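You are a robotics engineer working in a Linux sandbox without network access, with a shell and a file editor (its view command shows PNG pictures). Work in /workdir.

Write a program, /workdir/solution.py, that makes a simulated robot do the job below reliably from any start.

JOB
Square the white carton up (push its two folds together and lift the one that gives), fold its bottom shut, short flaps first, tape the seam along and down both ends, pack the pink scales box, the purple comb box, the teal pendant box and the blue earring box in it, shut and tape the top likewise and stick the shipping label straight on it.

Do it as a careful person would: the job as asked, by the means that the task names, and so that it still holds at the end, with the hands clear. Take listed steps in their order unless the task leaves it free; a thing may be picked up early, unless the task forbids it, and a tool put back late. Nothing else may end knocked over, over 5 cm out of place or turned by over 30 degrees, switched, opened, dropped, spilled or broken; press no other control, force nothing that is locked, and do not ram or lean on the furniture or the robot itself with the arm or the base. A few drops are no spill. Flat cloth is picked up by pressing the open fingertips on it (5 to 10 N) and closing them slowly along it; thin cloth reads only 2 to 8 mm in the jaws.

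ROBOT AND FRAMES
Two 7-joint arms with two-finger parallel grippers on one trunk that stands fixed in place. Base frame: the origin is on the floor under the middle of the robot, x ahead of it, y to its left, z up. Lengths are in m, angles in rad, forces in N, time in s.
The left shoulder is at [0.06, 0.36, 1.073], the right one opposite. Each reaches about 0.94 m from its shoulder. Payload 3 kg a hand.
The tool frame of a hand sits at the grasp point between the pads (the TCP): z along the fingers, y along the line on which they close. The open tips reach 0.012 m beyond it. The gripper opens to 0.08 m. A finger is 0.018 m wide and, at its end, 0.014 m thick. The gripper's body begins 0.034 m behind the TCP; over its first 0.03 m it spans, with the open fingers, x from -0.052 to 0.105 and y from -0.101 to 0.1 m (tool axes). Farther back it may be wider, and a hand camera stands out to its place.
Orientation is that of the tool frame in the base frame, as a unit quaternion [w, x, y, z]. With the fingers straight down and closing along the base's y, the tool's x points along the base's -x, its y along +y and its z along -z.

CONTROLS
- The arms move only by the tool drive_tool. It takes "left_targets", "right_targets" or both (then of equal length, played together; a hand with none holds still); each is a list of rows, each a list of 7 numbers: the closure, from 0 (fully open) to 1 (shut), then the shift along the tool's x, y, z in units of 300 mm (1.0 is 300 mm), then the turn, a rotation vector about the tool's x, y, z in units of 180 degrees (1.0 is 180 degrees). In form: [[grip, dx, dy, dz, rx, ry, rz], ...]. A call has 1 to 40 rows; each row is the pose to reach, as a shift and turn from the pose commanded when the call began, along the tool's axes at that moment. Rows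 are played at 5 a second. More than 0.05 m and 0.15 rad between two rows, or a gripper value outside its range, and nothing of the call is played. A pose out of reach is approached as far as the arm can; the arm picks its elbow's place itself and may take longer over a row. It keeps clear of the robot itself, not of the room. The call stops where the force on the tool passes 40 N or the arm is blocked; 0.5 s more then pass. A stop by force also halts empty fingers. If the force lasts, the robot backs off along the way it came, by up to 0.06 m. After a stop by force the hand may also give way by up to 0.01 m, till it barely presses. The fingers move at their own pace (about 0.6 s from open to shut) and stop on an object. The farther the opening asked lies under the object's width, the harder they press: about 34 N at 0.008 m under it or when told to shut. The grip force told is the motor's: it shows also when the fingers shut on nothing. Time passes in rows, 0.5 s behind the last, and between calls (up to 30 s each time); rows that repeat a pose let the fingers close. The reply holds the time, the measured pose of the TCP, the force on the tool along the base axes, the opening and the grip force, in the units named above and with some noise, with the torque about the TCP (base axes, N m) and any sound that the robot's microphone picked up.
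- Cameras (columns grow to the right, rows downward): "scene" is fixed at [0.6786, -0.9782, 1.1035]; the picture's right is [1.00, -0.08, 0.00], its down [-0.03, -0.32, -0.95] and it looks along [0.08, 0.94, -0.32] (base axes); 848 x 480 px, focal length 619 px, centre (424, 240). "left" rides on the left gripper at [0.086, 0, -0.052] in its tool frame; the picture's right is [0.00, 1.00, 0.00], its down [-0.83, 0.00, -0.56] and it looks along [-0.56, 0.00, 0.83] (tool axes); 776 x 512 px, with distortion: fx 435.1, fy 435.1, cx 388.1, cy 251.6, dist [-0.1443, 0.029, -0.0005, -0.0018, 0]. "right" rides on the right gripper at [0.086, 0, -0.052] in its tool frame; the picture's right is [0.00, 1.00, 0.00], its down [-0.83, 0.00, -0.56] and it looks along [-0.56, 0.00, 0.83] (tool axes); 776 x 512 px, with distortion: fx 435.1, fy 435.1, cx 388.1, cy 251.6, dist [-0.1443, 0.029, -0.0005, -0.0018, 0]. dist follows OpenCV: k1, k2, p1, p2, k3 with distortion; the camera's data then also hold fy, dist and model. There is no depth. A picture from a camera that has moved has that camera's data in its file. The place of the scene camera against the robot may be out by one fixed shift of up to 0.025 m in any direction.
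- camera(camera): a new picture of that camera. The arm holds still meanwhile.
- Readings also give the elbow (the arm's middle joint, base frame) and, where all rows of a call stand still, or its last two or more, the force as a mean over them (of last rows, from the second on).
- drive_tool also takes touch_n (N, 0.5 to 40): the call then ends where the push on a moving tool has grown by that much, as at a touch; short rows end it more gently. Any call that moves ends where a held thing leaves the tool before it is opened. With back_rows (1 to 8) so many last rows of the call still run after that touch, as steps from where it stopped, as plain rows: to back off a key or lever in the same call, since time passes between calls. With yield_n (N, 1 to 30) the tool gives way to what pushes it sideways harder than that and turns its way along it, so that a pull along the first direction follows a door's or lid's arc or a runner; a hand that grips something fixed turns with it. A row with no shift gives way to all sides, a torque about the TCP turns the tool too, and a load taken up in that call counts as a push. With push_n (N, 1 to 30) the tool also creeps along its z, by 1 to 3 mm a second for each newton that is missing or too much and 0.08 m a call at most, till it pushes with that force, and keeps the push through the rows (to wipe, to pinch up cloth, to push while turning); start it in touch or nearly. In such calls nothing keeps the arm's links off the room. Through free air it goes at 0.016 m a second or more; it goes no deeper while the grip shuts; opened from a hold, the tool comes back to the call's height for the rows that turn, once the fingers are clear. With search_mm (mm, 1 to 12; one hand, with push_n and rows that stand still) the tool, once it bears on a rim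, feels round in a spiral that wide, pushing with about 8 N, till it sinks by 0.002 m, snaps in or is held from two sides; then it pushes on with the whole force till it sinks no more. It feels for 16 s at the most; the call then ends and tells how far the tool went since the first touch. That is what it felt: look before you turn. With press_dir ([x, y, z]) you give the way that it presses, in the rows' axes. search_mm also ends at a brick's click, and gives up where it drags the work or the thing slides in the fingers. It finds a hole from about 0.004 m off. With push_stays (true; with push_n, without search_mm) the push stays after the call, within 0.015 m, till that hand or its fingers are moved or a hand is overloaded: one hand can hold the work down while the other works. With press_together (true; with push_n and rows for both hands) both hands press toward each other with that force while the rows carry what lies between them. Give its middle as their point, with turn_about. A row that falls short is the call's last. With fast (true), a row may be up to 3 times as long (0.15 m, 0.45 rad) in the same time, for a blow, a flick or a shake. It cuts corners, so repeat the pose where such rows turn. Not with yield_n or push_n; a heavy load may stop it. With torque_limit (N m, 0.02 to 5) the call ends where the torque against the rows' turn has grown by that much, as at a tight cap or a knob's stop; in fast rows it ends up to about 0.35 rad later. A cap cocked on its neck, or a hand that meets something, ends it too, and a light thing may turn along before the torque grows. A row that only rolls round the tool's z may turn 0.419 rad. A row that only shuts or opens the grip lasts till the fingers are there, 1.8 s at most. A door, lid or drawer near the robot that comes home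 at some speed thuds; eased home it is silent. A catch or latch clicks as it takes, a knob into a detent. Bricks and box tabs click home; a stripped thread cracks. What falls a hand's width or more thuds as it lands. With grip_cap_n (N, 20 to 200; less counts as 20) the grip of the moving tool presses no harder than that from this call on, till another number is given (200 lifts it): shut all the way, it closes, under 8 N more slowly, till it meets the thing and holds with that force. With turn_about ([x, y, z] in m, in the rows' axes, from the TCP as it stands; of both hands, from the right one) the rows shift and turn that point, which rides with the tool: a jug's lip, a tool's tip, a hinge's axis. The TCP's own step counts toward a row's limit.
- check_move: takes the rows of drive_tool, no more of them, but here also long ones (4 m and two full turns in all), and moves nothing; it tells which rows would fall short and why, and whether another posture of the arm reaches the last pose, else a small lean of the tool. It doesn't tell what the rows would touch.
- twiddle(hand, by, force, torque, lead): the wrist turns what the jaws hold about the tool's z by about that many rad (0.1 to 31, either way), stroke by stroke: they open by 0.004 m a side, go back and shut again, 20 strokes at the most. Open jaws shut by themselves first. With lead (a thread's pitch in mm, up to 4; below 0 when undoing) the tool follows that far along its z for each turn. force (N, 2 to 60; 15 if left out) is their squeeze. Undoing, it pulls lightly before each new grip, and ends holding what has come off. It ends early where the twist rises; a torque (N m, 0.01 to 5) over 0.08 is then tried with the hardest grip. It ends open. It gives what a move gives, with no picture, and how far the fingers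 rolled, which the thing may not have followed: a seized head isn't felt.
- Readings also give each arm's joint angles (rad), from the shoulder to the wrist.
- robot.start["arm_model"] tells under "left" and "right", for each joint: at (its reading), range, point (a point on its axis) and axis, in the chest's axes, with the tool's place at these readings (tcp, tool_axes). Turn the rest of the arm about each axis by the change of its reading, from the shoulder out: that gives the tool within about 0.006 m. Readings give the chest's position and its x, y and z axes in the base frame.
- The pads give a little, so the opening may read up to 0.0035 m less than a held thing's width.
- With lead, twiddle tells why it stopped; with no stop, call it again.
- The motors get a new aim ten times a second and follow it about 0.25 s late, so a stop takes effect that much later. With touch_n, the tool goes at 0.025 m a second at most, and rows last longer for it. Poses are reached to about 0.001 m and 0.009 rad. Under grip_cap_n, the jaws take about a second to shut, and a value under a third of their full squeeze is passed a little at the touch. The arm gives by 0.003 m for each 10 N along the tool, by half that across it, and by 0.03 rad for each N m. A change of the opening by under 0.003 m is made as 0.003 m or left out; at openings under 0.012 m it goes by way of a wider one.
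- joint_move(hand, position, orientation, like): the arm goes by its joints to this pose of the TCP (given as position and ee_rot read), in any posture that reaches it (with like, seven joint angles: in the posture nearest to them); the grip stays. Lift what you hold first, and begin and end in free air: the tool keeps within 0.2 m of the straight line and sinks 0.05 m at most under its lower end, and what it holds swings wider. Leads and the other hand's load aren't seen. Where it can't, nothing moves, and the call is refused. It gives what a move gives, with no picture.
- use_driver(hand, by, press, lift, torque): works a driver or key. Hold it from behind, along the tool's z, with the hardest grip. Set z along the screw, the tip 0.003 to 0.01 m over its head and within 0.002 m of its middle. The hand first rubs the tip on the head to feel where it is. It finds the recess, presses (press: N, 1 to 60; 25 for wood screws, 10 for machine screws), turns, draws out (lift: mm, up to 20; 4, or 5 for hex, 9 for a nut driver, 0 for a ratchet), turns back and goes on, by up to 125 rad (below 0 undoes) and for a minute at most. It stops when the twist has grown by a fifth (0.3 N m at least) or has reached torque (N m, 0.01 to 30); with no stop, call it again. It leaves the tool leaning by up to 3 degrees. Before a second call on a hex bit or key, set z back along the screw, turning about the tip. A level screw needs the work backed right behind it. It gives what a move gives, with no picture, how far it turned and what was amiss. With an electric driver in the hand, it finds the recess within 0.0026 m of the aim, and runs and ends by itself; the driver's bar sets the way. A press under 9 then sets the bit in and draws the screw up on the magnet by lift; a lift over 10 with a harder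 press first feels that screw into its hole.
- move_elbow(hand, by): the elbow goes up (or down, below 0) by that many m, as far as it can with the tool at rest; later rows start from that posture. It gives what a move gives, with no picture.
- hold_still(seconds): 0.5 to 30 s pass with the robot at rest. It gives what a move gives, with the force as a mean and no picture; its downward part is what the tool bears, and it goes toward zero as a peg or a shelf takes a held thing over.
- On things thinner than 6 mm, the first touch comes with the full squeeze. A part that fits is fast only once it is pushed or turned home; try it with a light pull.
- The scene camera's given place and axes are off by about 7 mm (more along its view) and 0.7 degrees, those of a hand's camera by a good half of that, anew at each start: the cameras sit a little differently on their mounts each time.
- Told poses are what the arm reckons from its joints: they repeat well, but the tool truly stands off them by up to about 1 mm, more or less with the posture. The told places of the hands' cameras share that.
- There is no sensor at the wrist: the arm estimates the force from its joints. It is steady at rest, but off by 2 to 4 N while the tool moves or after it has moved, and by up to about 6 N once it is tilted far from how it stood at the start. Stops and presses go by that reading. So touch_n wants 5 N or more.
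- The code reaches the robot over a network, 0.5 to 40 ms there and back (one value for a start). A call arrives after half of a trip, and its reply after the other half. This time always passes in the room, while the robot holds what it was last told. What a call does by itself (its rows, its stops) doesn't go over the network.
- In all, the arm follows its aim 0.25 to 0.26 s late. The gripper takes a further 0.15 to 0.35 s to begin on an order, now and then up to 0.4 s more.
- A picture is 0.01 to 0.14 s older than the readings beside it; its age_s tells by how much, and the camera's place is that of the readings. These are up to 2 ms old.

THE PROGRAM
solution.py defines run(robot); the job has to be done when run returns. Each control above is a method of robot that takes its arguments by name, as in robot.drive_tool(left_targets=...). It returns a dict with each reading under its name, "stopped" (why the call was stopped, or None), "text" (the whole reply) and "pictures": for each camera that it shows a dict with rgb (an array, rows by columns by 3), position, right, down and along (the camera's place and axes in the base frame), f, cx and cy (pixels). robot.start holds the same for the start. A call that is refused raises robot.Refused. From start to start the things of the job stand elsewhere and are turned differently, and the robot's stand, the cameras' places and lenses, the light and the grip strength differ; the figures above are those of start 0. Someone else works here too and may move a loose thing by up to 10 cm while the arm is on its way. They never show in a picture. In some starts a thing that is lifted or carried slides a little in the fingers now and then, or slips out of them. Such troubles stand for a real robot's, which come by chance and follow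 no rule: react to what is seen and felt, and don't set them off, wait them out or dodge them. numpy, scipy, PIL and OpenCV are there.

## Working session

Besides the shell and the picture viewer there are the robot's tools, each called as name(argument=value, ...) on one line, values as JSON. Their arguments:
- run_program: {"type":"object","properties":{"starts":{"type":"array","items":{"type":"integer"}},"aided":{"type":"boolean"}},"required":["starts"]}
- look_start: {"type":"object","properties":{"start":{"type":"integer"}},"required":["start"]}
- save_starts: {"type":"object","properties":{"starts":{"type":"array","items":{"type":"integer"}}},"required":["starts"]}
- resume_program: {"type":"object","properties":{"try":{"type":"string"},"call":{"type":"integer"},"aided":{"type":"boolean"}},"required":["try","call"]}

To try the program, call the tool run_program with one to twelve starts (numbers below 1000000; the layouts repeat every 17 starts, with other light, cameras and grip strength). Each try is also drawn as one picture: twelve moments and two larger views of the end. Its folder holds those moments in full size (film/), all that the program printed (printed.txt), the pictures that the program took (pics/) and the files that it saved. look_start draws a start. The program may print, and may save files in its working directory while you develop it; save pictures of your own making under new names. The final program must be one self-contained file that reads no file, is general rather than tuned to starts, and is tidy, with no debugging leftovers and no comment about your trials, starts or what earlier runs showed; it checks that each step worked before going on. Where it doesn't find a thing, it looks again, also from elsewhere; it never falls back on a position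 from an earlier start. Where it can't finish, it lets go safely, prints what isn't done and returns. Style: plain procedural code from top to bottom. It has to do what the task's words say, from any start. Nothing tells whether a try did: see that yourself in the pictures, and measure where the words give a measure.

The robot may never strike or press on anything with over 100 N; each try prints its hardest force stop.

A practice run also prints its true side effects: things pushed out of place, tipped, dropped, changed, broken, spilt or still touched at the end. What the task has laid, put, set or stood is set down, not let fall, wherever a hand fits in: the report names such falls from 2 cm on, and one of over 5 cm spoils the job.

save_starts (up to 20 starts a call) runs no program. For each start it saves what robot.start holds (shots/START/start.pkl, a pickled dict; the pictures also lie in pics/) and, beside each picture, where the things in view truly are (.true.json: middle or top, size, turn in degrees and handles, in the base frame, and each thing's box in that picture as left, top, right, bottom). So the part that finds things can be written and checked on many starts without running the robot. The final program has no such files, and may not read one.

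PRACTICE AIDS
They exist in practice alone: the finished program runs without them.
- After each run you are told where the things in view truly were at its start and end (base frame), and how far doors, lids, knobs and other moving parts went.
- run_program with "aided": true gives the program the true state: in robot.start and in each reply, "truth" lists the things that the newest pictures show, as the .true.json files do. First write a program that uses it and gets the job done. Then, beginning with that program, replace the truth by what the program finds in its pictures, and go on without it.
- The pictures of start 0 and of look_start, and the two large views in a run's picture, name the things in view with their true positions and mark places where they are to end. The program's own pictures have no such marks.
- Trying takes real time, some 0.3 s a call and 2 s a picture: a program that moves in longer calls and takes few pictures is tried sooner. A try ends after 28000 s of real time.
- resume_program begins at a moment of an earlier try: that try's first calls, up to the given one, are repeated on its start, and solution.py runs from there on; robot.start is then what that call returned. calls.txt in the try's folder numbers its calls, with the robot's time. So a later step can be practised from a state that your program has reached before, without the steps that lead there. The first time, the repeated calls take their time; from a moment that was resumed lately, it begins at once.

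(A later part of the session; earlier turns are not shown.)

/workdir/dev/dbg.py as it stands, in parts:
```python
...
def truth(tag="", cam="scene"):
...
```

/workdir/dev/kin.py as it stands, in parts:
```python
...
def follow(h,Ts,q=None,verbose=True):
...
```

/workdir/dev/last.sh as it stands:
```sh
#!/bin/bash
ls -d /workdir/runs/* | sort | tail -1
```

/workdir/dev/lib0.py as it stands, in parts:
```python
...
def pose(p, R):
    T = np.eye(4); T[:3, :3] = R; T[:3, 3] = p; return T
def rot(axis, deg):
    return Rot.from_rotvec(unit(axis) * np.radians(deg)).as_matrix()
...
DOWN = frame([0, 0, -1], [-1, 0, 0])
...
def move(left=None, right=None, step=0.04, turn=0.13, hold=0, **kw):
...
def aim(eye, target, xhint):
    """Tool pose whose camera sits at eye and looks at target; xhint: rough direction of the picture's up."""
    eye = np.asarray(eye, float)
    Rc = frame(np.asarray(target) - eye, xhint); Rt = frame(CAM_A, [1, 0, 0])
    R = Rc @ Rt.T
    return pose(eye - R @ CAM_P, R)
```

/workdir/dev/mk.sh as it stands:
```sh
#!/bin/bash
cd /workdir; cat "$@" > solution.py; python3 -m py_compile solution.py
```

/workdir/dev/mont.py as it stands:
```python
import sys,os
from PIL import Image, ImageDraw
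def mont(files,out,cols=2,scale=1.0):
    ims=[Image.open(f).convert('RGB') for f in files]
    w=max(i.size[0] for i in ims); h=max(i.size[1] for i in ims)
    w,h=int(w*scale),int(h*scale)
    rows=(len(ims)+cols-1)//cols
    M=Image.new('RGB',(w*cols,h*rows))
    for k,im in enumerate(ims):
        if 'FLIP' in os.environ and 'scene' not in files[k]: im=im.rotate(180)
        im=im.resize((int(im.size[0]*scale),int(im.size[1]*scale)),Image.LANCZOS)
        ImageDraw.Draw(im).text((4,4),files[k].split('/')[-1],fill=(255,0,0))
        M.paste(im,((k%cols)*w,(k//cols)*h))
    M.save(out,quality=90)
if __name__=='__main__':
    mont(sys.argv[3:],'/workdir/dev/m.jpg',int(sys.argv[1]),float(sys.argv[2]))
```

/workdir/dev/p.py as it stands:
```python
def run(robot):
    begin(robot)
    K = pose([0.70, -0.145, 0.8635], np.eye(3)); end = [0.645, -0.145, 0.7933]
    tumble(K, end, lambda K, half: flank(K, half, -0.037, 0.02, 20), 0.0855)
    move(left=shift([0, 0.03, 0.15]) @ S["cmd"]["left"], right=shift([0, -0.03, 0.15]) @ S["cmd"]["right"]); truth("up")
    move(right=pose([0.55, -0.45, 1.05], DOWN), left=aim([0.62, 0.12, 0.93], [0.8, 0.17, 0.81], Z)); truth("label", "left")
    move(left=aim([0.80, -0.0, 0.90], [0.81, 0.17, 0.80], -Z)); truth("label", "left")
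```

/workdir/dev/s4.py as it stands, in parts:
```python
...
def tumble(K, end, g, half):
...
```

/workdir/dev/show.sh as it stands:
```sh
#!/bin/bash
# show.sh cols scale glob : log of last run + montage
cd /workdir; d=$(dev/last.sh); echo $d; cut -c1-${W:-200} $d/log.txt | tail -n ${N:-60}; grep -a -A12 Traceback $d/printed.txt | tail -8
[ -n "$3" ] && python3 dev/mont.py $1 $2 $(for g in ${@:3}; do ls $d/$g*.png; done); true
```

```bash
cd /workdir; python3 - <<'EOF'
s=open('/workdir/dev/p.py').read()
s=s[:s.index('    move(right=pose([0.55')]+'''    move(right=pose([0.55, -0.45, 1.05], DOWN), left=aim([0.64, 0.17, 0.93], [0.8, 0.17, 0.81], -Z)); truth("label", "left")
    move(left=aim([0.66, 0.27, 0.83], [0.8, 0.17, 0.81], -Z)); truth("label", "left")
    move(left=pose([0.6, 0.2, 1.05], DOWN))
'''
open('/workdir/dev/p.py','w').write(s)
EOF
dev/mk.sh dev/lib0.py dev/dbg.py dev/s[1-4].py dev/p.py
```

```text
(no output)
```

resume_program(try="029_start9", call=190, aided=true)

```text
start 9: the program ran to its end; ended at 334 s after 14 calls; force stops 0; side effects: none; picture: runs/034_start9/film.png
truly, at the start (base frame, m): white carton middle [0.725, -0.065, 0.742], turned -90.0 degrees; pink scales box middle [0.586, 0.123, 0.756], turned 176.0 degrees; white carton inside top [0.68, -0.065, 0.828], turned -90.0 degrees; purple comb box middle [0.718, 0.169, 0.752], turned 80.0 degrees; teal pendant box middle [0.59, 0.364, 0.754], turned -85.0 degrees; blue earring box middle [0.723, 0.354, 0.755], turned 147.0 degrees; shipping label middle [0.83, 0.17, 0.815], turned -90.0 degrees; white carton back bottom flap middle [0.631, -0.235, 0.752], turned to 0.0 degrees (shut 90.0, open 0.0); white carton right bottom flap middle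 [0.635, -0.27, 0.745], turned to -0.0 degrees (shut 90.0, open 0.0); white carton front bottom flap middle [0.631, -0.065, 0.742], turned to 0.0 degrees (shut 90.0, open 0.0); white carton left bottom flap middle [0.635, -0.03, 0.749], turned to 0.0 degrees (shut 90.0, open 0.0); white carton back wall middle [0.725, -0.235, 0.752], turned to 178.0 degrees (shut 90.0, open 0.0); white carton right wall middle [0.725, -0.271, 0.745], turned to 2.0 degrees (shut 90.0, open 0.0); white carton left wall middle [0.725, -0.03, 0.749], turned to 2.0 degrees (shut 90.0, open 0.0); white carton back top flap middle [0.819, -0.235, 0.752], turned to 0.0 degrees (shut 90.0, open 0.0); white carton right top flap middle [0.815, -0.27, 0.745], turned to -0.0 degrees (shut 90.0, open 0.0)
truly, at the end (base frame, m): white carton middle [0.65, -0.059, 0.792], turned 0.0 degrees; pink scales box middle [0.586, 0.123, 0.756], turned 176.0 degrees; purple comb box middle [0.718, 0.169, 0.752], turned 80.0 degrees; teal pendant box middle [0.59, 0.364, 0.754], turned -85.0 degrees; blue earring box middle [0.723, 0.354, 0.755], turned 147.0 degrees; shipping label middle [0.83, 0.17, 0.815], turned -90.0 degrees; white carton back top flap middle [0.647, -0.232, 0.886], turned to 1.5 degrees (shut 90.0, open 0.0); white carton front top flap middle [0.65, -0.06, 0.886], turned to 1.5 degrees (shut 90.0, open 0.0); white carton left top flap middle [0.528, -0.147, 0.882], turned to 1.2 degrees (shut 90.0, open 0.0); teal tape gun middle [0.735, -0.474, 0.769], turned 2.0 degrees; white carton back wall middle [0.648, -0.233, 0.792], turned to 89.0 degrees (shut 90.0, open 0.0); label feeder middle [0.856, 0.17, 0.777], turned -90.0 degrees; white carton left wall middle [0.527, -0.147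, 0.792], turned to 91.0 degrees (shut 90.0, open 0.0); white carton right top flap middle [0.771, -0.146, 0.882], turned to -0.1 degrees (shut 90.0, open 0.0); white carton back bottom flap middle [0.647, -0.19, 0.742], turned to 90.3 degrees (shut 90.0, open 0.0); white carton left bottom flap middle [0.57, -0.147, 0.746], turned to 90.6 degrees (shut 90.0, open 0.0)
truly, parts that move: white carton back bottom flap turns from 90 (shut) to 0 (open) degrees: 0 at the start, 0 to 90.3 on the way, 90.3 at the end; white carton right bottom flap turns from 90 (shut) to 0 (open) degrees: -0 at the start, -0 to -0 on the way, -0 at the end; white carton front bottom flap turns from 90 (shut) to 0 (open) degrees: 0 at the start, 0 to 90.3 on the way, 90.3 at the end; white carton left bottom flap turns from 90 (shut) to 0 (open) degrees: 0 at the start, 0 to 90.6 on the way, 90.6 at the end; white carton back wall turns from 90 (shut) to 0 (open) degrees: 178 at the start, 89 to 178 on the way, 89 at the end; white carton right wall turns from 90 (shut) to 0 (open) degrees: 2 at the start, 2 to 91 on the way, 91 at the end; white carton left wall turns from 90 (shut) to 0 (open) degrees: 2 at the start, 2 to 91 on the way, 91 at the end; white carton back top flap turns from 90 (shut) to 0 (open) degrees: 0 at the start, 0 to 1.5 on the way, 1.5 at the end
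```

```bash
cd /workdir; N=60 W=200 FLIP=1 dev/show.sh 2 1 v002 v00[4-6]
```

```text
/workdir/runs/034_start9
restored 313.4 313.5
turned t319 | l [0.6662, -0.0432, 0.8302] F [-1.8, 10.0, -0.3] w 0.0697 | r [0.6652, -0.2495, 0.8299] F [-0.5, -8.3, 0.1] w 0.0700
  #1 turned [0.65, -0.06, 0.792] yaw 0.0 tilt 90 Bb=90.3 Bt=1.5 ft=1.5 lt=1.2 lw=91.0 gun [0.735, -0.474, 0.769] 2.0 0
down t320 | l [0.666, -0.0429, 0.8281] F [-1.6, 8.8, 0.4] w 0.0697 | r [0.6655, -0.2492, 0.8286] F [-0.8, -7.9, -0.4] w 0.0700
  #2 down [0.65, -0.06, 0.792] yaw 0.0 tilt 90 Bb=90.3 Bt=1.5 ft=1.5 lt=1.2 lw=91.0 gun [0.735, -0.474, 0.769] 2.0 0
  #3 free [0.65, -0.059, 0.792] yaw 0.0 tilt 90 Bb=90.3 Bt=1.5 ft=1.5 lt=1.2 lw=91.0 gun [0.735, -0.474, 0.769] 2.0 0
  #4 up [0.65, -0.059, 0.792] yaw 0.0 tilt 90 Bb=90.3 Bt=1.5 ft=1.5 lt=1.2 lw=91.0 gun [0.735, -0.474, 0.769] 2.0 0
  #5 label [0.65, -0.059, 0.792] yaw 0.0 tilt 90 Bb=90.3 Bt=1.5 ft=1.5 lt=1.2 lw=91.0 gun [0.735, -0.474, 0.769] 2.0 0
  #6 label [0.65, -0.059, 0.792] yaw 0.0 tilt 90 Bt=1.5 fb=90.3 ft=1.5 lt=1.2 lw=91.0 gun [0.735, -0.474, 0.769] 2.0 0
```

View /workdir/dev/m.jpg

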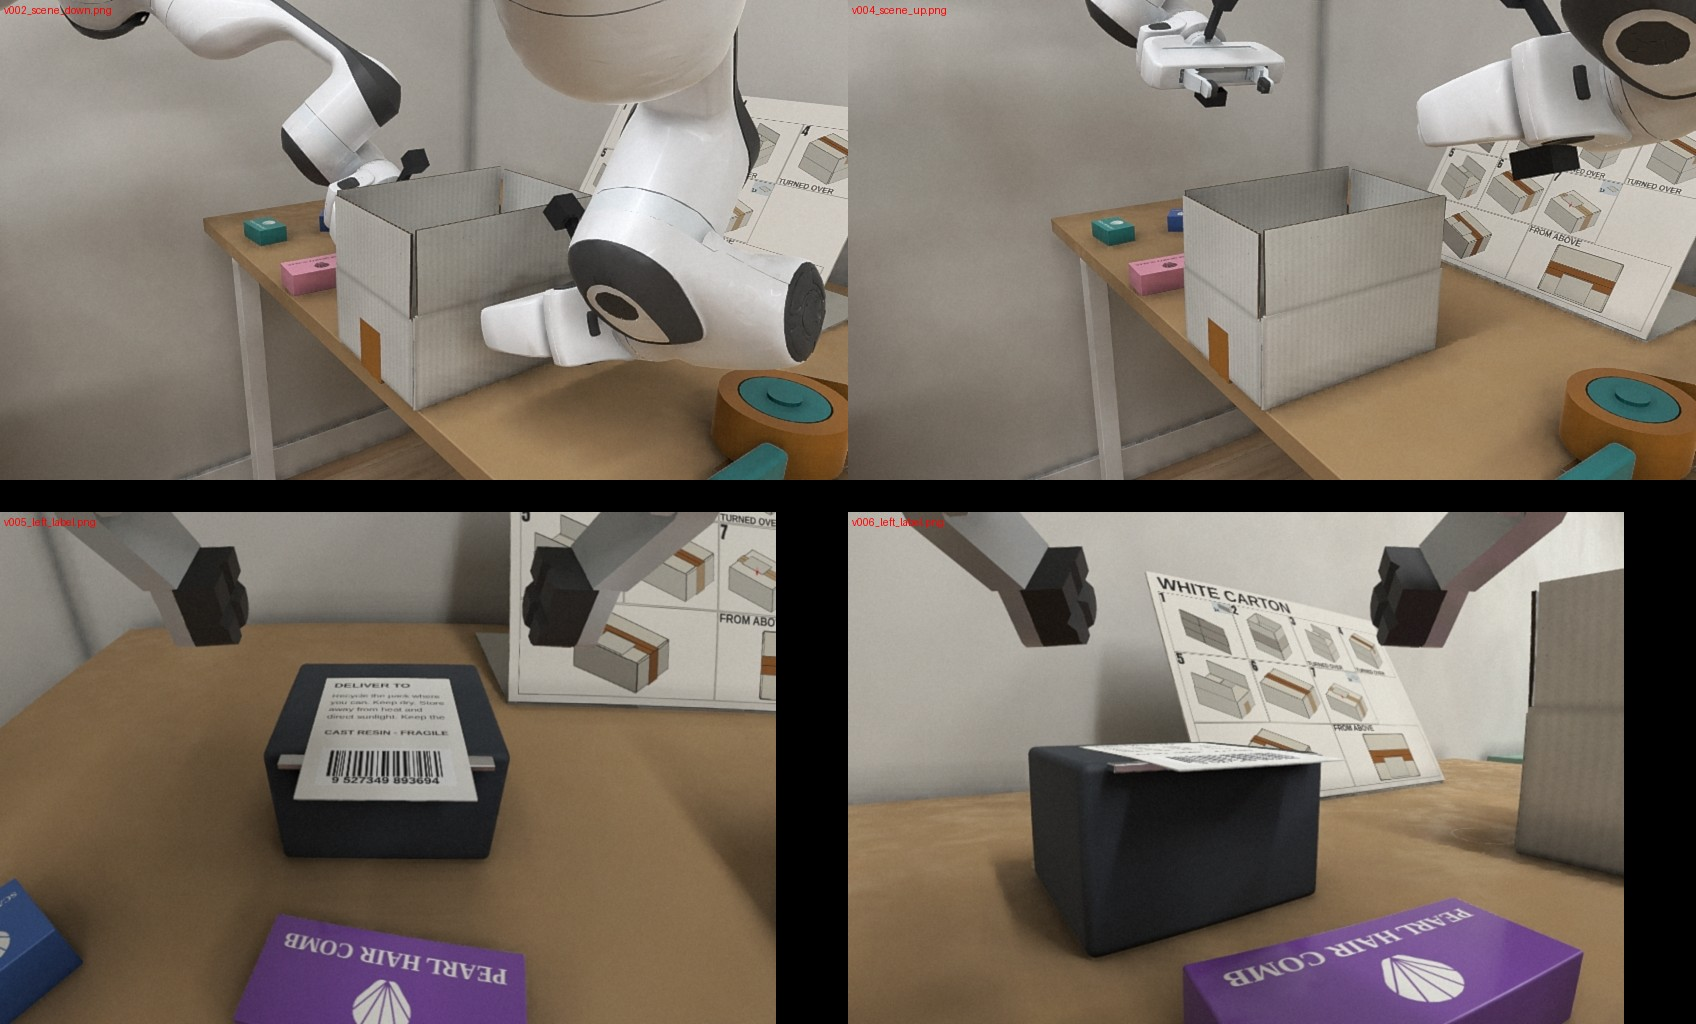

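```bash
cd /workdir
tail -2 runs/034_start9/calls.txt
cat > dev/k1.py <<'EOF'
import sys; sys.path.insert(0,'dev')
exec(open('dev/lib0.py').read()); X,Y,Z=np.eye(3)
import kin
np.set_printoptions(suppress=True)
for yw in (-0.15,-0.175):
  for s,t in ((1,0),(-1,0),(-1,10)):
    R=rot(X,-t)@rot(Z,90*s)@DOWN
    y=yw+s*(0.028+t*0.0011)
    print(yw,s,t,R[:,0].round(2),R[:,2].round(2))
    kin.follow('left',[pose([0.6,0.1,0.98],R),pose([0.645,y,0.98],R),pose([0.645,y,0.77],R)])
EOF
python3 dev/k1.py
```

```text
203 331.1 s camera
204 334.3 s drive_tool
-0.15 1 0 [-0. -1.  0.] [ 0.  0. -1.]
left [0.6  0.1  0.98] err 0.000 worst 0.000 [ 0.46  0.25 -0.01  1.99  0.    0.91  2.02] margin 0.06 j7
left [ 0.645 -0.122  0.98 ] err 0.000 worst 0.000 [ 1.12  0.91 -0.73  1.11  0.57  1.31  2.02] margin 0.06 j7
left [ 0.645 -0.122  0.77 ] err 0.000 worst 0.000 [ 1.15  1.27 -0.78  1.11  0.87  1.08  1.92] margin 0.16 j7
-0.15 -1 0 [-0.  1.  0.] [ 0.  0. -1.]
left [0.6  0.1  0.98] err 0.000 worst 0.000 [ 0.26  0.26  0.2   1.98 -0.06  0.91 -1.08] margin 1.05 j4
left [ 0.645 -0.178  0.98 ] err 0.000 worst 0.000 [ 0.66  1.06  0.22  0.66 -0.2   1.44 -0.78] margin 0.55 j4
left [ 0.645 -0.178  0.77 ] err 0.000 worst 0.000 [ 0.66  1.32  0.19  0.72 -0.2   1.11 -0.77] margin 0.41 j2
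-0.15 -1 10 [-0.    0.98 -0.17] [ 0.   -0.17 -0.98]
left [0.6  0.1  0.98] err 0.000 worst 0.000 [ 0.23  0.23  0.2   2.05  0.16  0.81 -1.26] margin 0.99 j4
left [ 0.645 -0.189  0.98 ] err 0.000 worst 0.000 [ 0.61  0.91  0.22  0.96 -0.04  1.17 -0.82] margin 0.82 j2
left [ 0.645 -0.189  0.77 ] err 0.000 worst 0.000 [ 0.63  1.22  0.19  0.94 -0.05  0.87 -0.86] margin 0.51 j2
-0.175 1 0 [-0. -1.  0.] [ 0.  0. -1.]
left [0.6  0.1  0.98] err 0.000 worst 0.000 [ 0.46  0.25 -0.01  1.99  0.    0.91  2.02] margin 0.06 j7
left [ 0.645 -0.147  0.98 ] err 0.000 worst 0.000 [ 1.1   1.   -0.76  0.96  0.63  1.38  2.06] margin 0.02 j7
left [ 0.645 -0.147  0.77 ] err 0.000 worst 0.000 [ 1.13  1.34 -0.81  0.97  0.89  1.14  1.98] margin 0.09 j7
-0.175 -1 0 [-0.  1.  0.] [ 0.  0. -1.]
left [0.6  0.1  0.98] err 0.000 worst 0.000 [ 0.26  0.26  0.2   1.98 -0.06  0.91 -1.08] margin 1.05 j4
left [ 0.645 -0.203  0.98 ] err 0.012 worst 0.012 [ 0.76  1.11  0.01  0.56 -0.01  1.45 -0.8 ] margin 0.45 j4
left [ 0.645 -0.203  0.77 ] err 0.012 worst 0.012 [ 0.76  1.32  0.    0.71 -0.01  1.11 -0.8 ] margin 0.41 j2
-0.175 -1 10 [-0.    0.98 -0.17] [ 0.   -0.17 -0.98]
left [0.6  0.1  0.98] err 0.000 worst 0.000 [ 0.23  0.23  0.2   2.05  0.16  0.81 -1.26] margin 0.99 j4
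left [ 0.645 -0.214  0.98 ] err 0.000 worst 0.000 [ 0.66  1.05  0.21  0.7  -0.06  1.27 -0.8 ] margin 0.60 j4
left [ 0.645 -0.214  0.77 ] err 0.000 worst 0.000 [ 0.68  1.37  0.18  0.66 -0.05  1.   -0.84] margin 0.36 j2
```

```bash
cd /workdir; ls dev runs | head -100; cat dev/lib0.py dev/dbg.py
```

```text
dev:
a.jpg
a.png
b.jpg
chk2d.py
dbg.py
k1.py
kin.py
last.sh
lay.py
layouts.py
lib0.py
m.jpg
m_left0.jpg
m_left1.jpg
m_right0.jpg
m_right1.jpg
m_scene0.jpg
m_scene1.jpg
mk.sh
mont.py
p.py
p_flip.py
p_look.py
p_look2.py
p_sq.py
s1.py
s2.py
s3.py
s4.py
show.sh
t.py
tools.py

runs:
002_start0
003_start9
004_start0
005_start9
006_start9
007_start9
008_start9
009_start0
010_start0
011_start0
012_start0
013_start0
014_start9
015_start9
016_start9
017_start9
018_start9
019_start9
020_start9
021_start9
022_start9
023_start9
024_start9
025_start9
026_start9
027_start9
028_start9
029_start9
030_start9
031_start9
032_start9
033_start9
034_start9
import numpy as np, cv2, pickle
from scipy.spatial.transform import Rotation as Rot

HANDS = ("left", "right")
S = {}

def unit(v):
    v = np.asarray(v, float); return v / np.linalg.norm(v)
def pose(p, R):
    T = np.eye(4); T[:3, :3] = R; T[:3, 3] = p; return T
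def rot(axis, deg):
    return Rot.from_rotvec(unit(axis) * np.radians(deg)).as_matrix()
def frame(z, x):
    z = unit(z); x = np.asarray(x, float); x = unit(x - z * (x @ z))
    return np.column_stack([x, np.cross(z, x), z])
DOWN = frame([0, 0, -1], [-1, 0, 0])
def measured(h):
    w, x, y, z = S["r"][h + "_ee_rot"]
    return pose(S["r"][h + "_position"], Rot.from_quat([x, y, z, w]).as_matrix())
def begin(robot):
    S["robot"] = robot; S["r"] = robot.start
    S["cmd"] = {h: measured(h) for h in HANDS}
    S["grip"] = {h: 1.0 if robot.start[h + "_grip_force"] > 10 else min(1, max(0, 1 - robot.start[h + "_grip_width"] / 0.08)) for h in HANDS}
    restore()
def shift(v):
    return pose(v, np.eye(3))
def between(A, B, s):
    w = Rot.from_matrix(A[:3, :3].T @ B[:3, :3]).as_rotvec()
    return pose(A[:3, 3] + s * (B[:3, 3] - A[:3, 3]), A[:3, :3] @ Rot.from_rotvec(s * w).as_matrix())
def gap(A, B):
    return np.linalg.norm(A[:3, 3] - B[:3, 3]), Rot.from_matrix(A[:3, :3].T @ B[:3, :3]).magnitude()
def row(base, T, g):
    D = np.linalg.inv(base) @ T
    return [float(g), *(D[:3, 3] / 0.3).tolist(), *(Rot.from_matrix(D[:3, :3]).as_rotvec() / np.pi).tolist()]
def play(paths, grips=None, **kw):
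    hs = list(paths); n = len(paths[hs[0]])
    for a in range(0, n, 40):
        args = {}
        for h in hs:
            gs = grips[h] if grips and h in grips else [S["grip"][h]] * n
            args[h + "_targets"] = [row(S["cmd"][h], T, g) for T, g in zip(paths[h][a:a + 40], gs[a:a + 40])]
        r = S["robot"].drive_tool(**args, **kw); S["r"] = r
        if "out of reach" in r["text"] and not r["stopped"]:
            r["stopped"] = "out of reach"
        for h in hs:
            S["grip"][h] = args[h + "_targets"][-1][0]
            S["cmd"][h] = measured(h) if r["stopped"] else paths[h][a:a + 40][-1]
        trace()
        if r["stopped"]:
            return r
    return r
def move(left=None, right=None, step=0.04, turn=0.13, hold=0, **kw):
    goals = {h: (g if isinstance(g, list) else [g]) for h, g in zip(HANDS, (left, right)) if g is not None}
    n = max(len(g) for g in goals.values())
    goals = {h: g + [g[-1]] * (n - len(g)) for h, g in goals.items()}
    at = {h: S["cmd"][h] for h in goals}; paths = {h: [] for h in goals}
    for k in range(n):
        m = 1
        for h in goals:
            d, a = gap(at[h], goals[h][k]); m = max(m, int(np.ceil(max(d / step, a / turn) - 1e-6)))
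        for h in goals:
            paths[h] += [between(at[h], goals[h][k], (i + 1) / m) for i in range(m)]; at[h] = goals[h][k]
    for h in goals: paths[h] += [paths[h][-1]] * hold
    return play(paths, **kw)
def grip(left=None, right=None, rows=1, **kw):
    g = {h: [1 - w / 0.08] * rows for h, w in zip(HANDS, (left, right)) if w is not None}
    return play({h: [S["cmd"][h]] * rows for h in g}, g, **kw)
def snap(cam, name=None):
    r = S["robot"].camera(camera=cam); p = r["pictures"][cam]
    if name: pickle.dump((p, r.get("truth")), open(name + ".pkl", "wb"))
    return p
CAM_P = np.array([0.086, 0, -0.052]); CAM_A = unit([-0.56, 0, 0.83])
def aim(eye, target, xhint):
    """Tool pose whose camera sits at eye and looks at target; xhint: rough direction of the picture's up."""
    eye = np.asarray(eye, float)
    Rc = frame(np.asarray(target) - eye, xhint); Rt = frame(CAM_A, [1, 0, 0])
    R = Rc @ Rt.T
    return pose(eye - R @ CAM_P, R)
LOG = open("log.txt", "w")
def log(*a):
    print(*a, file=LOG, flush=True)
def short(T):
    c = T.get("white carton", {})
    g = T.get("teal tape gun")
    return "%s yaw %s tilt %s %s %s" % (c.get("centre"), c.get("yaw"), c.get("tilt"), " ".join("%s=%s" % ("".join(w[0].upper() if w == "back" else w[0] for w in k.split()[2:4]), t["now"]) for k, t in sorted(T.items()) if "now" in t and abs(t["now"]) > 0.4 and k.split()[2:4] not in (["back", "wall"], ["right", "wall"])), "gun %s %s %s" % (g["centre"], g["yaw"], g["tilt"]) if g else "")
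def truth(tag="", cam="scene"):
    r = S["robot"].camera(camera=cam); T = {t["name"]: t for t in r.get("truth", [])}
    S["npic"] = S.get("npic", 0) + 1
    p = r["pictures"][cam]; nm = "v%03d_%s_%s" % (S["npic"], cam, tag.replace(" ", "_"))
    cv2.imwrite(nm + ".png", p["rgb"][..., ::-1])
    import json
    json.dump({**{k: (np.asarray(v).tolist()) for k, v in p.items() if k != "rgb"}, "truth": r.get("truth"), "hands": {h: measured(h).tolist() for h in HANDS}}, open(nm + ".json", "w"))
    log("  #%d %s" % (S["npic"], tag), short(T))
    return T
def st(tag="", hands=HANDS):
    r = S["r"]
    log(tag, "t%.0f" % r["t"], *["| %s %s F %s w %.4f" % (h[0], r[h + "_position"], r[h + "_contact_force"], r[h + "_grip_width"]) for h in hands], *[l[:150] for l in r["text"].split("\n") if not l.startswith(("left_", "right_", "chest", "t:", "left joints", "right joints", "truth"))])
X, Y, Z = np.eye(3)
TRACE = open("trace.pkl", "wb")
def trace():
    pickle.dump({k: v for k, v in S.items() if k not in ("robot", "r")} | {"t": S["r"]["t"], "at": [S["r"][h + "_position"] for h in HANDS]}, TRACE); TRACE.flush()
    if S["r"]["stopped"] and "as much as was asked" not in S["r"]["text"]:
        log("   STOP", [l[:170] for l in S["r"]["text"].split("\n") if "stopped" in l or "reach" in l])
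def restore():
    import glob
    t = S["r"]["t"]; best = None
    if t <= 0: return
    for f in sorted(glob.glob("/workdir/runs/*/trace.pkl")):
        with open(f, "rb") as fh:
            while True:
                try: e = pickle.load(fh)
                except Exception: break
                d = np.abs(np.array(e["at"]) - [S["r"][h + "_position"] for h in HANDS]).max()
                if -0.16 < t - e["t"] < 35 and d < 0.002 and (best is None or e["t"] > best["t"]): best = e
    log("restored", t, best and best["t"])
    if best: S.update({k: v for k, v in best.items() if k != "npic"})
```

```bash
cd /workdir; cat dev/s1.py dev/s2.py dev/s3.py dev/s4.py dev/p.py dev/mk.sh dev/show.sh
```

```text
def square(C, hold=3):
    def tip(y, z, side, tilt, depth=0.008):
        R = rot(X, -side * tilt) @ rot(Z, side * 90) @ DOWN
        return C @ pose(np.array([0, y, z]) - R @ [0.009, 0, 0.012 - depth], R)
    grip(left=0.05, right=0.05)
    move(left=[tip(0.135, 0.12, 1, 8), tip(0.135, 0.03, 1, 8)], right=[tip(-0.305, 0.12, -1, 8), tip(-0.305, 0.03, -1, 8)])
    move(left=tip(0.135, 0.010, 1, 8), right=tip(-0.305, 0.010, -1, 8), step=0.006, hold=2)
    for d in np.arange(0.009, 0.025, 0.002):
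        move(left=tip(0.135 - d, 0.010, 1, 8), right=tip(-0.305 + d, 0.010, -1, 8), hold=2)
        if S["r"]["left_contact_force"][1] - S["r"]["right_contact_force"][1] > 14: break
    st("d %.3f" % d)
    yl, yr = 0.135 - d, -0.305 + d
    yb = yl - 0.24; w = yb - yr
    def hands(b, g, tl, tr, sl, sr, dl, dr, dv, out):
        u = np.array([np.cos(np.radians(b)), np.sin(np.radians(b))]); v = np.array([-np.cos(np.radians(g)), np.sin(np.radians(g))]); V = np.array([yb + dv, 0.009])
        sr += w - 0.17
        return tip(*(V + sl * u + [out, 0]), 1, tl, dl / 1000), tip(*(V + min(sr, w) * v + max(0, sr - w) * u - [out, 0]), -1, tr, dr / 1000)
    S["k"] = np.array((0,0,8,8,.24,.17,8,8,0,0))
    def go(*k, n=12, **kw):
        P = [hands(*(S["k"] + (np.array(k) - S["k"]) * (i + 1) / n)) for i in range(n)]; S["k"] = np.array(k)
        move(left=[p[0] for p in P], right=[p[1] for p in P], hold=2, **kw); st("b %d g %d" % k[:2])
    go(0,10,8,8,.24,.17,8,8,0,0,n=8); go(0,30,15,8,.24,.17,8,8,0,0.002); go(15,40,25,8,.24,.17,8,8,.015,0.003); go(26,54,38,15,.24,.17,8,8,.05,0.002)
    go(34,66,52,25,.24,.17,8,8,.09,.003); go(45,72,65,40,.235,.17,4,4,.13,.004); truth("117")
    go(57,75,75,58,.225,.165,0,0,.13,.004); truth("132")
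    l, r = S["cmd"]["left"], S["cmd"]["right"]; d = 0.012 * unit(l[:3, 3] - r[:3, 3])
    move(left=shift(-d) @ l, right=shift(d) @ r, step=0.0015, touch_n=6); st("limit"); truth("limit")
    S["robot"].hold_still(seconds=hold)
    go(68,45,78,58,.225,.165,0,0,.13,.004); go(70,20,78,52,.225,.165,0,0,.13,.004); truth("90")
    def roll(b, tl, tr, half=0.0):
        u = np.array([np.cos(np.radians(b)), np.sin(np.radians(b))]); n = np.array([-u[1], u[0]]); V = np.array([yb + 0.13, 0.009])
        l = V + 0.225 * u + [0.004, 0]
        return tip(*l, 1, tl, 0), tip(*(l + (0.1775 + half) * n), -1, tr, 0)
    r = S["cmd"]["right"]
    move(right=shift(-0.03 * C[:3, 1]) @ r, step=0.005); truth("lean")
    move(right=roll(90, 85, 85, 0.03)[1])
    move(left=[roll(b, 85, 85)[0] for b in np.linspace(70, 90, 11)], hold=2); st("roll"); truth("roll")
    move(right=roll(90, 85, 85, -0.001)[1], step=0.005, hold=2); st("both"); truth("both")
    l, r = S["cmd"]["left"], S["cmd"]["right"]
    move(left=shift(0.03 * C[:3, 1]) @ l, right=shift(-0.03 * C[:3, 1]) @ r, step=0.005, hold=5); T = truth("free")
    return C @ shift([0, yb + 0.134 - 0.0885, 0.1235])
def both(K, half, dz=0.02):
    return dict(left=K @ pose([0, half + 0.012, dz], frame(-Y, -X)), right=K @ pose([0, -half - 0.012, dz], frame(Y, -X)))
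def stand(K, x):
    move(**both(K, 0.125, 0.07)); grip(left=0.07, right=0.07); move(**both(K, 0.125)); truth("ready")
    half = 0.086
    move(**both(K, 0.096), step=0.008); move(**both(shift([0, 0, 0.006]) @ K, half), step=0.002, hold=2); st("squeezed"); truth("held")
    K1 = shift([0, 0, 0.08]) @ K
    move(**both(K1, half), step=0.015)
    K2 = pose([x, K[1, 3], 0.74 + 0.2], rot(Y, 90))
    P = [both(between(K1, K2, (i + 1) / 16), half) for i in range(16)]
    move(left=[p["left"] for p in P], right=[p["right"] for p in P], hold=2); st("turned"); truth("turned")
    move(**both(pose([x, K[1, 3], 0.74 + 0.15], rot(Y, 90)), half), step=0.015)
    K3 = pose([x, K[1, 3], 0.74 + 0.135], rot(Y, 90))
    move(**both(K3, half), step=0.003, hold=2); st("down"); truth("down")
    move(**both(K3, 0.12), step=0.005, hold=5); truth("free")
    S["K"] = pose([x, K[1, 3], 0.9265], np.eye(3))
    move(left=shift([0, 0.03, 0.1]) @ S["cmd"]["left"], right=shift([0, -0.03, 0.1]) @ S["cmd"]["right"])
def short_pose(K, end, inward, z, tilt):
    """end=+1 far (right hand), -1 near (left hand); the inner fingertip's outer edge is `inward` inside the crease, z above it."""
    R = rot(X, 20 * end) @ rot(Y, -tilt) @ rot(Z, -90 * end) @ DOWN
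    edge = np.array([0, 0.054 * np.sign(R[0, 1]) * -end, 0.012])
    return K @ pose(np.array([end * (0.1218 - inward), 0, z]) - R @ edge, R)
def shorts(K, pts, **kw):
    move(left=[short_pose(K, -1, a, z, 0) for a, z, t in pts], right=[short_pose(K, 1, a, z, t) for a, z, t in pts], **kw)
def long_pose(K, side, phi, r, tilt, dx, off=0.0):
    a = np.radians(phi); n = 0.0018 + 0.009 + off
    R = rot(X, -side * tilt) @ rot(Z, side * 90) @ DOWN
    p = np.array([dx, side * (0.0868 - r * np.sin(a) + n * np.cos(a)), 0.001 + r * np.cos(a) + n * np.sin(a)])
    return K @ pose(p - R @ [0, 0, 0.005], R)
def longs(K, pts, **kw):
    move(left=[long_pose(K, 1, p, r, t, -0.025, o) for p, r, t, o in pts], right=[long_pose(K, -1, p, r, t, 0.025, o) for p, r, t, o in pts], **kw)
H = pose([-0.050, -0.0165, 0], rot(Y, -7) @ DOWN)
ROLLER = pose([0.1425, -0.0515, 0], np.eye(3))
def gun(K, x, z, a, y=0.0):
    R = np.column_stack([-Z, X, np.cross(Z, -X)]) @ rot(Z, a)
    return K @ pose([x, y, z], R) @ np.linalg.inv(ROLLER) @ H
def roller(K):
    return (np.linalg.inv(K) @ measured("right") @ np.linalg.inv(H) @ ROLLER)[:3, 3].round(4)
def press(K, x, z, b):
    R = rot(Y, -b) @ DOWN
    return K @ pose(np.array([x, 0, z]) - R @ [0.009 * np.sign(b), 0, 0.012], R)
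def take_gun(G):
    grip(right=0.05)
    move(right=shift([0, 0, 0.12]) @ G @ H)
    move(right=G @ H, step=0.015, hold=3); st("at", ["right"])
    grip(right=0); st("grip", ["right"])
    move(right=shift([0, 0, 0.15]) @ G @ H, step=0.02, hold=3); st("up", ["right"])
    move(right=pose([0.66, -0.40, 0.98], rot(Z, -80)) @ H); st("turned", ["right"])
def side(K, x, y, z, b):
    R = rot(X, -b) @ rot(Z, -90) @ DOWN
    return K @ pose(np.array([x, y, z]) - R @ [0.009, 0, 0.012], R)
def flank(K, half, dx, dz, tilt):
    out = {}
    for h, s in zip(HANDS, (1, -1)):
        R = rot(Z, s * tilt) @ frame(-s * Y, -X)
        out[h] = K @ pose(np.array([dx, s * half, dz]) - R @ [0.009 * (tilt > 0), 0, 0.012], R)
    return out
def quarter(K, end, dx, dz, tilt, opening, half=0.086):
    g = lambda K, half: flank(K, half, dx, dz, tilt)
    grip(left=opening, right=opening)
    move(**g(shift([0, 0, 0.06]) @ K, 0.125)); move(**g(K, 0.125)); truth("ready")
    move(**g(K, 0.096), step=0.008); move(**g(shift([0, 0, 0.004]) @ K, half), step=0.002, hold=2); st("squeezed"); truth("held")
    tumble(K, end, g, half)
def tumble(K, end, g, half):
    K3 = pose(end, rot(Y, 90)); P = []
    for s in np.linspace(0, 1, 25)[1:]:
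        T = between(K, K3, s); a = s * np.pi / 2
        T[2, 3] = 0.744 + (K[2, 3] - 0.74) * np.cos(a) + (end[2] - 0.74) * np.sin(a); P.append(g(T, half))
    move(left=[p["left"] for p in P], right=[p["right"] for p in P], step=0.015, hold=2); st("turned"); truth("turned")
    move(**g(shift([0, 0, 0.002]) @ K3, half), step=0.003, hold=2); st("down"); truth("down")
    move(**g(shift([0, 0, 0.002]) @ K3, 0.11), step=0.005, hold=3); truth("free")
    move(**g(shift([0, 0, 0.05]) @ K3, 0.15))
def put_gun(G):
    move(right=pose([0.66, -0.40, 0.98], rot(Z, -80)) @ H, step=0.03, turn=0.08)
    move(right=shift([0, 0, 0.10]) @ G @ H, step=0.02, turn=0.06)
    move(right=shift([0, 0, 0.015]) @ G @ H, step=0.015, hold=3); st("above", ["right"])
    move(right=shift([0, 0, -0.004]) @ G @ H, step=0.002, touch_n=5); st("down", ["right"])
    grip(right=0.05); move(right=shift([0, 0, 0.15]) @ G @ H); truth("gun")
def run(robot):
    begin(robot)
    K = pose([0.70, -0.145, 0.8635], np.eye(3)); end = [0.645, -0.145, 0.7933]
    tumble(K, end, lambda K, half: flank(K, half, -0.037, 0.02, 20), 0.0855)
    move(left=shift([0, 0.03, 0.15]) @ S["cmd"]["left"], right=shift([0, -0.03, 0.15]) @ S["cmd"]["right"]); truth("up")
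    move(right=pose([0.55, -0.45, 1.05], DOWN), left=aim([0.64, 0.17, 0.93], [0.8, 0.17, 0.81], -Z)); truth("label", "left")
    move(left=aim([0.66, 0.27, 0.83], [0.8, 0.17, 0.81], -Z)); truth("label", "left")
    move(left=pose([0.6, 0.2, 1.05], DOWN))
#!/bin/bash
cd /workdir; cat "$@" > solution.py; python3 -m py_compile solution.py
#!/bin/bash
# show.sh cols scale glob : log of last run + montage
cd /workdir; d=$(dev/last.sh); echo $d; cut -c1-${W:-200} $d/log.txt | tail -n ${N:-60}; grep -a -A12 Traceback $d/printed.txt | tail -8
[ -n "$3" ] && python3 dev/mont.py $1 $2 $(for g in ${@:3}; do ls $d/$g*.png; done); true
```

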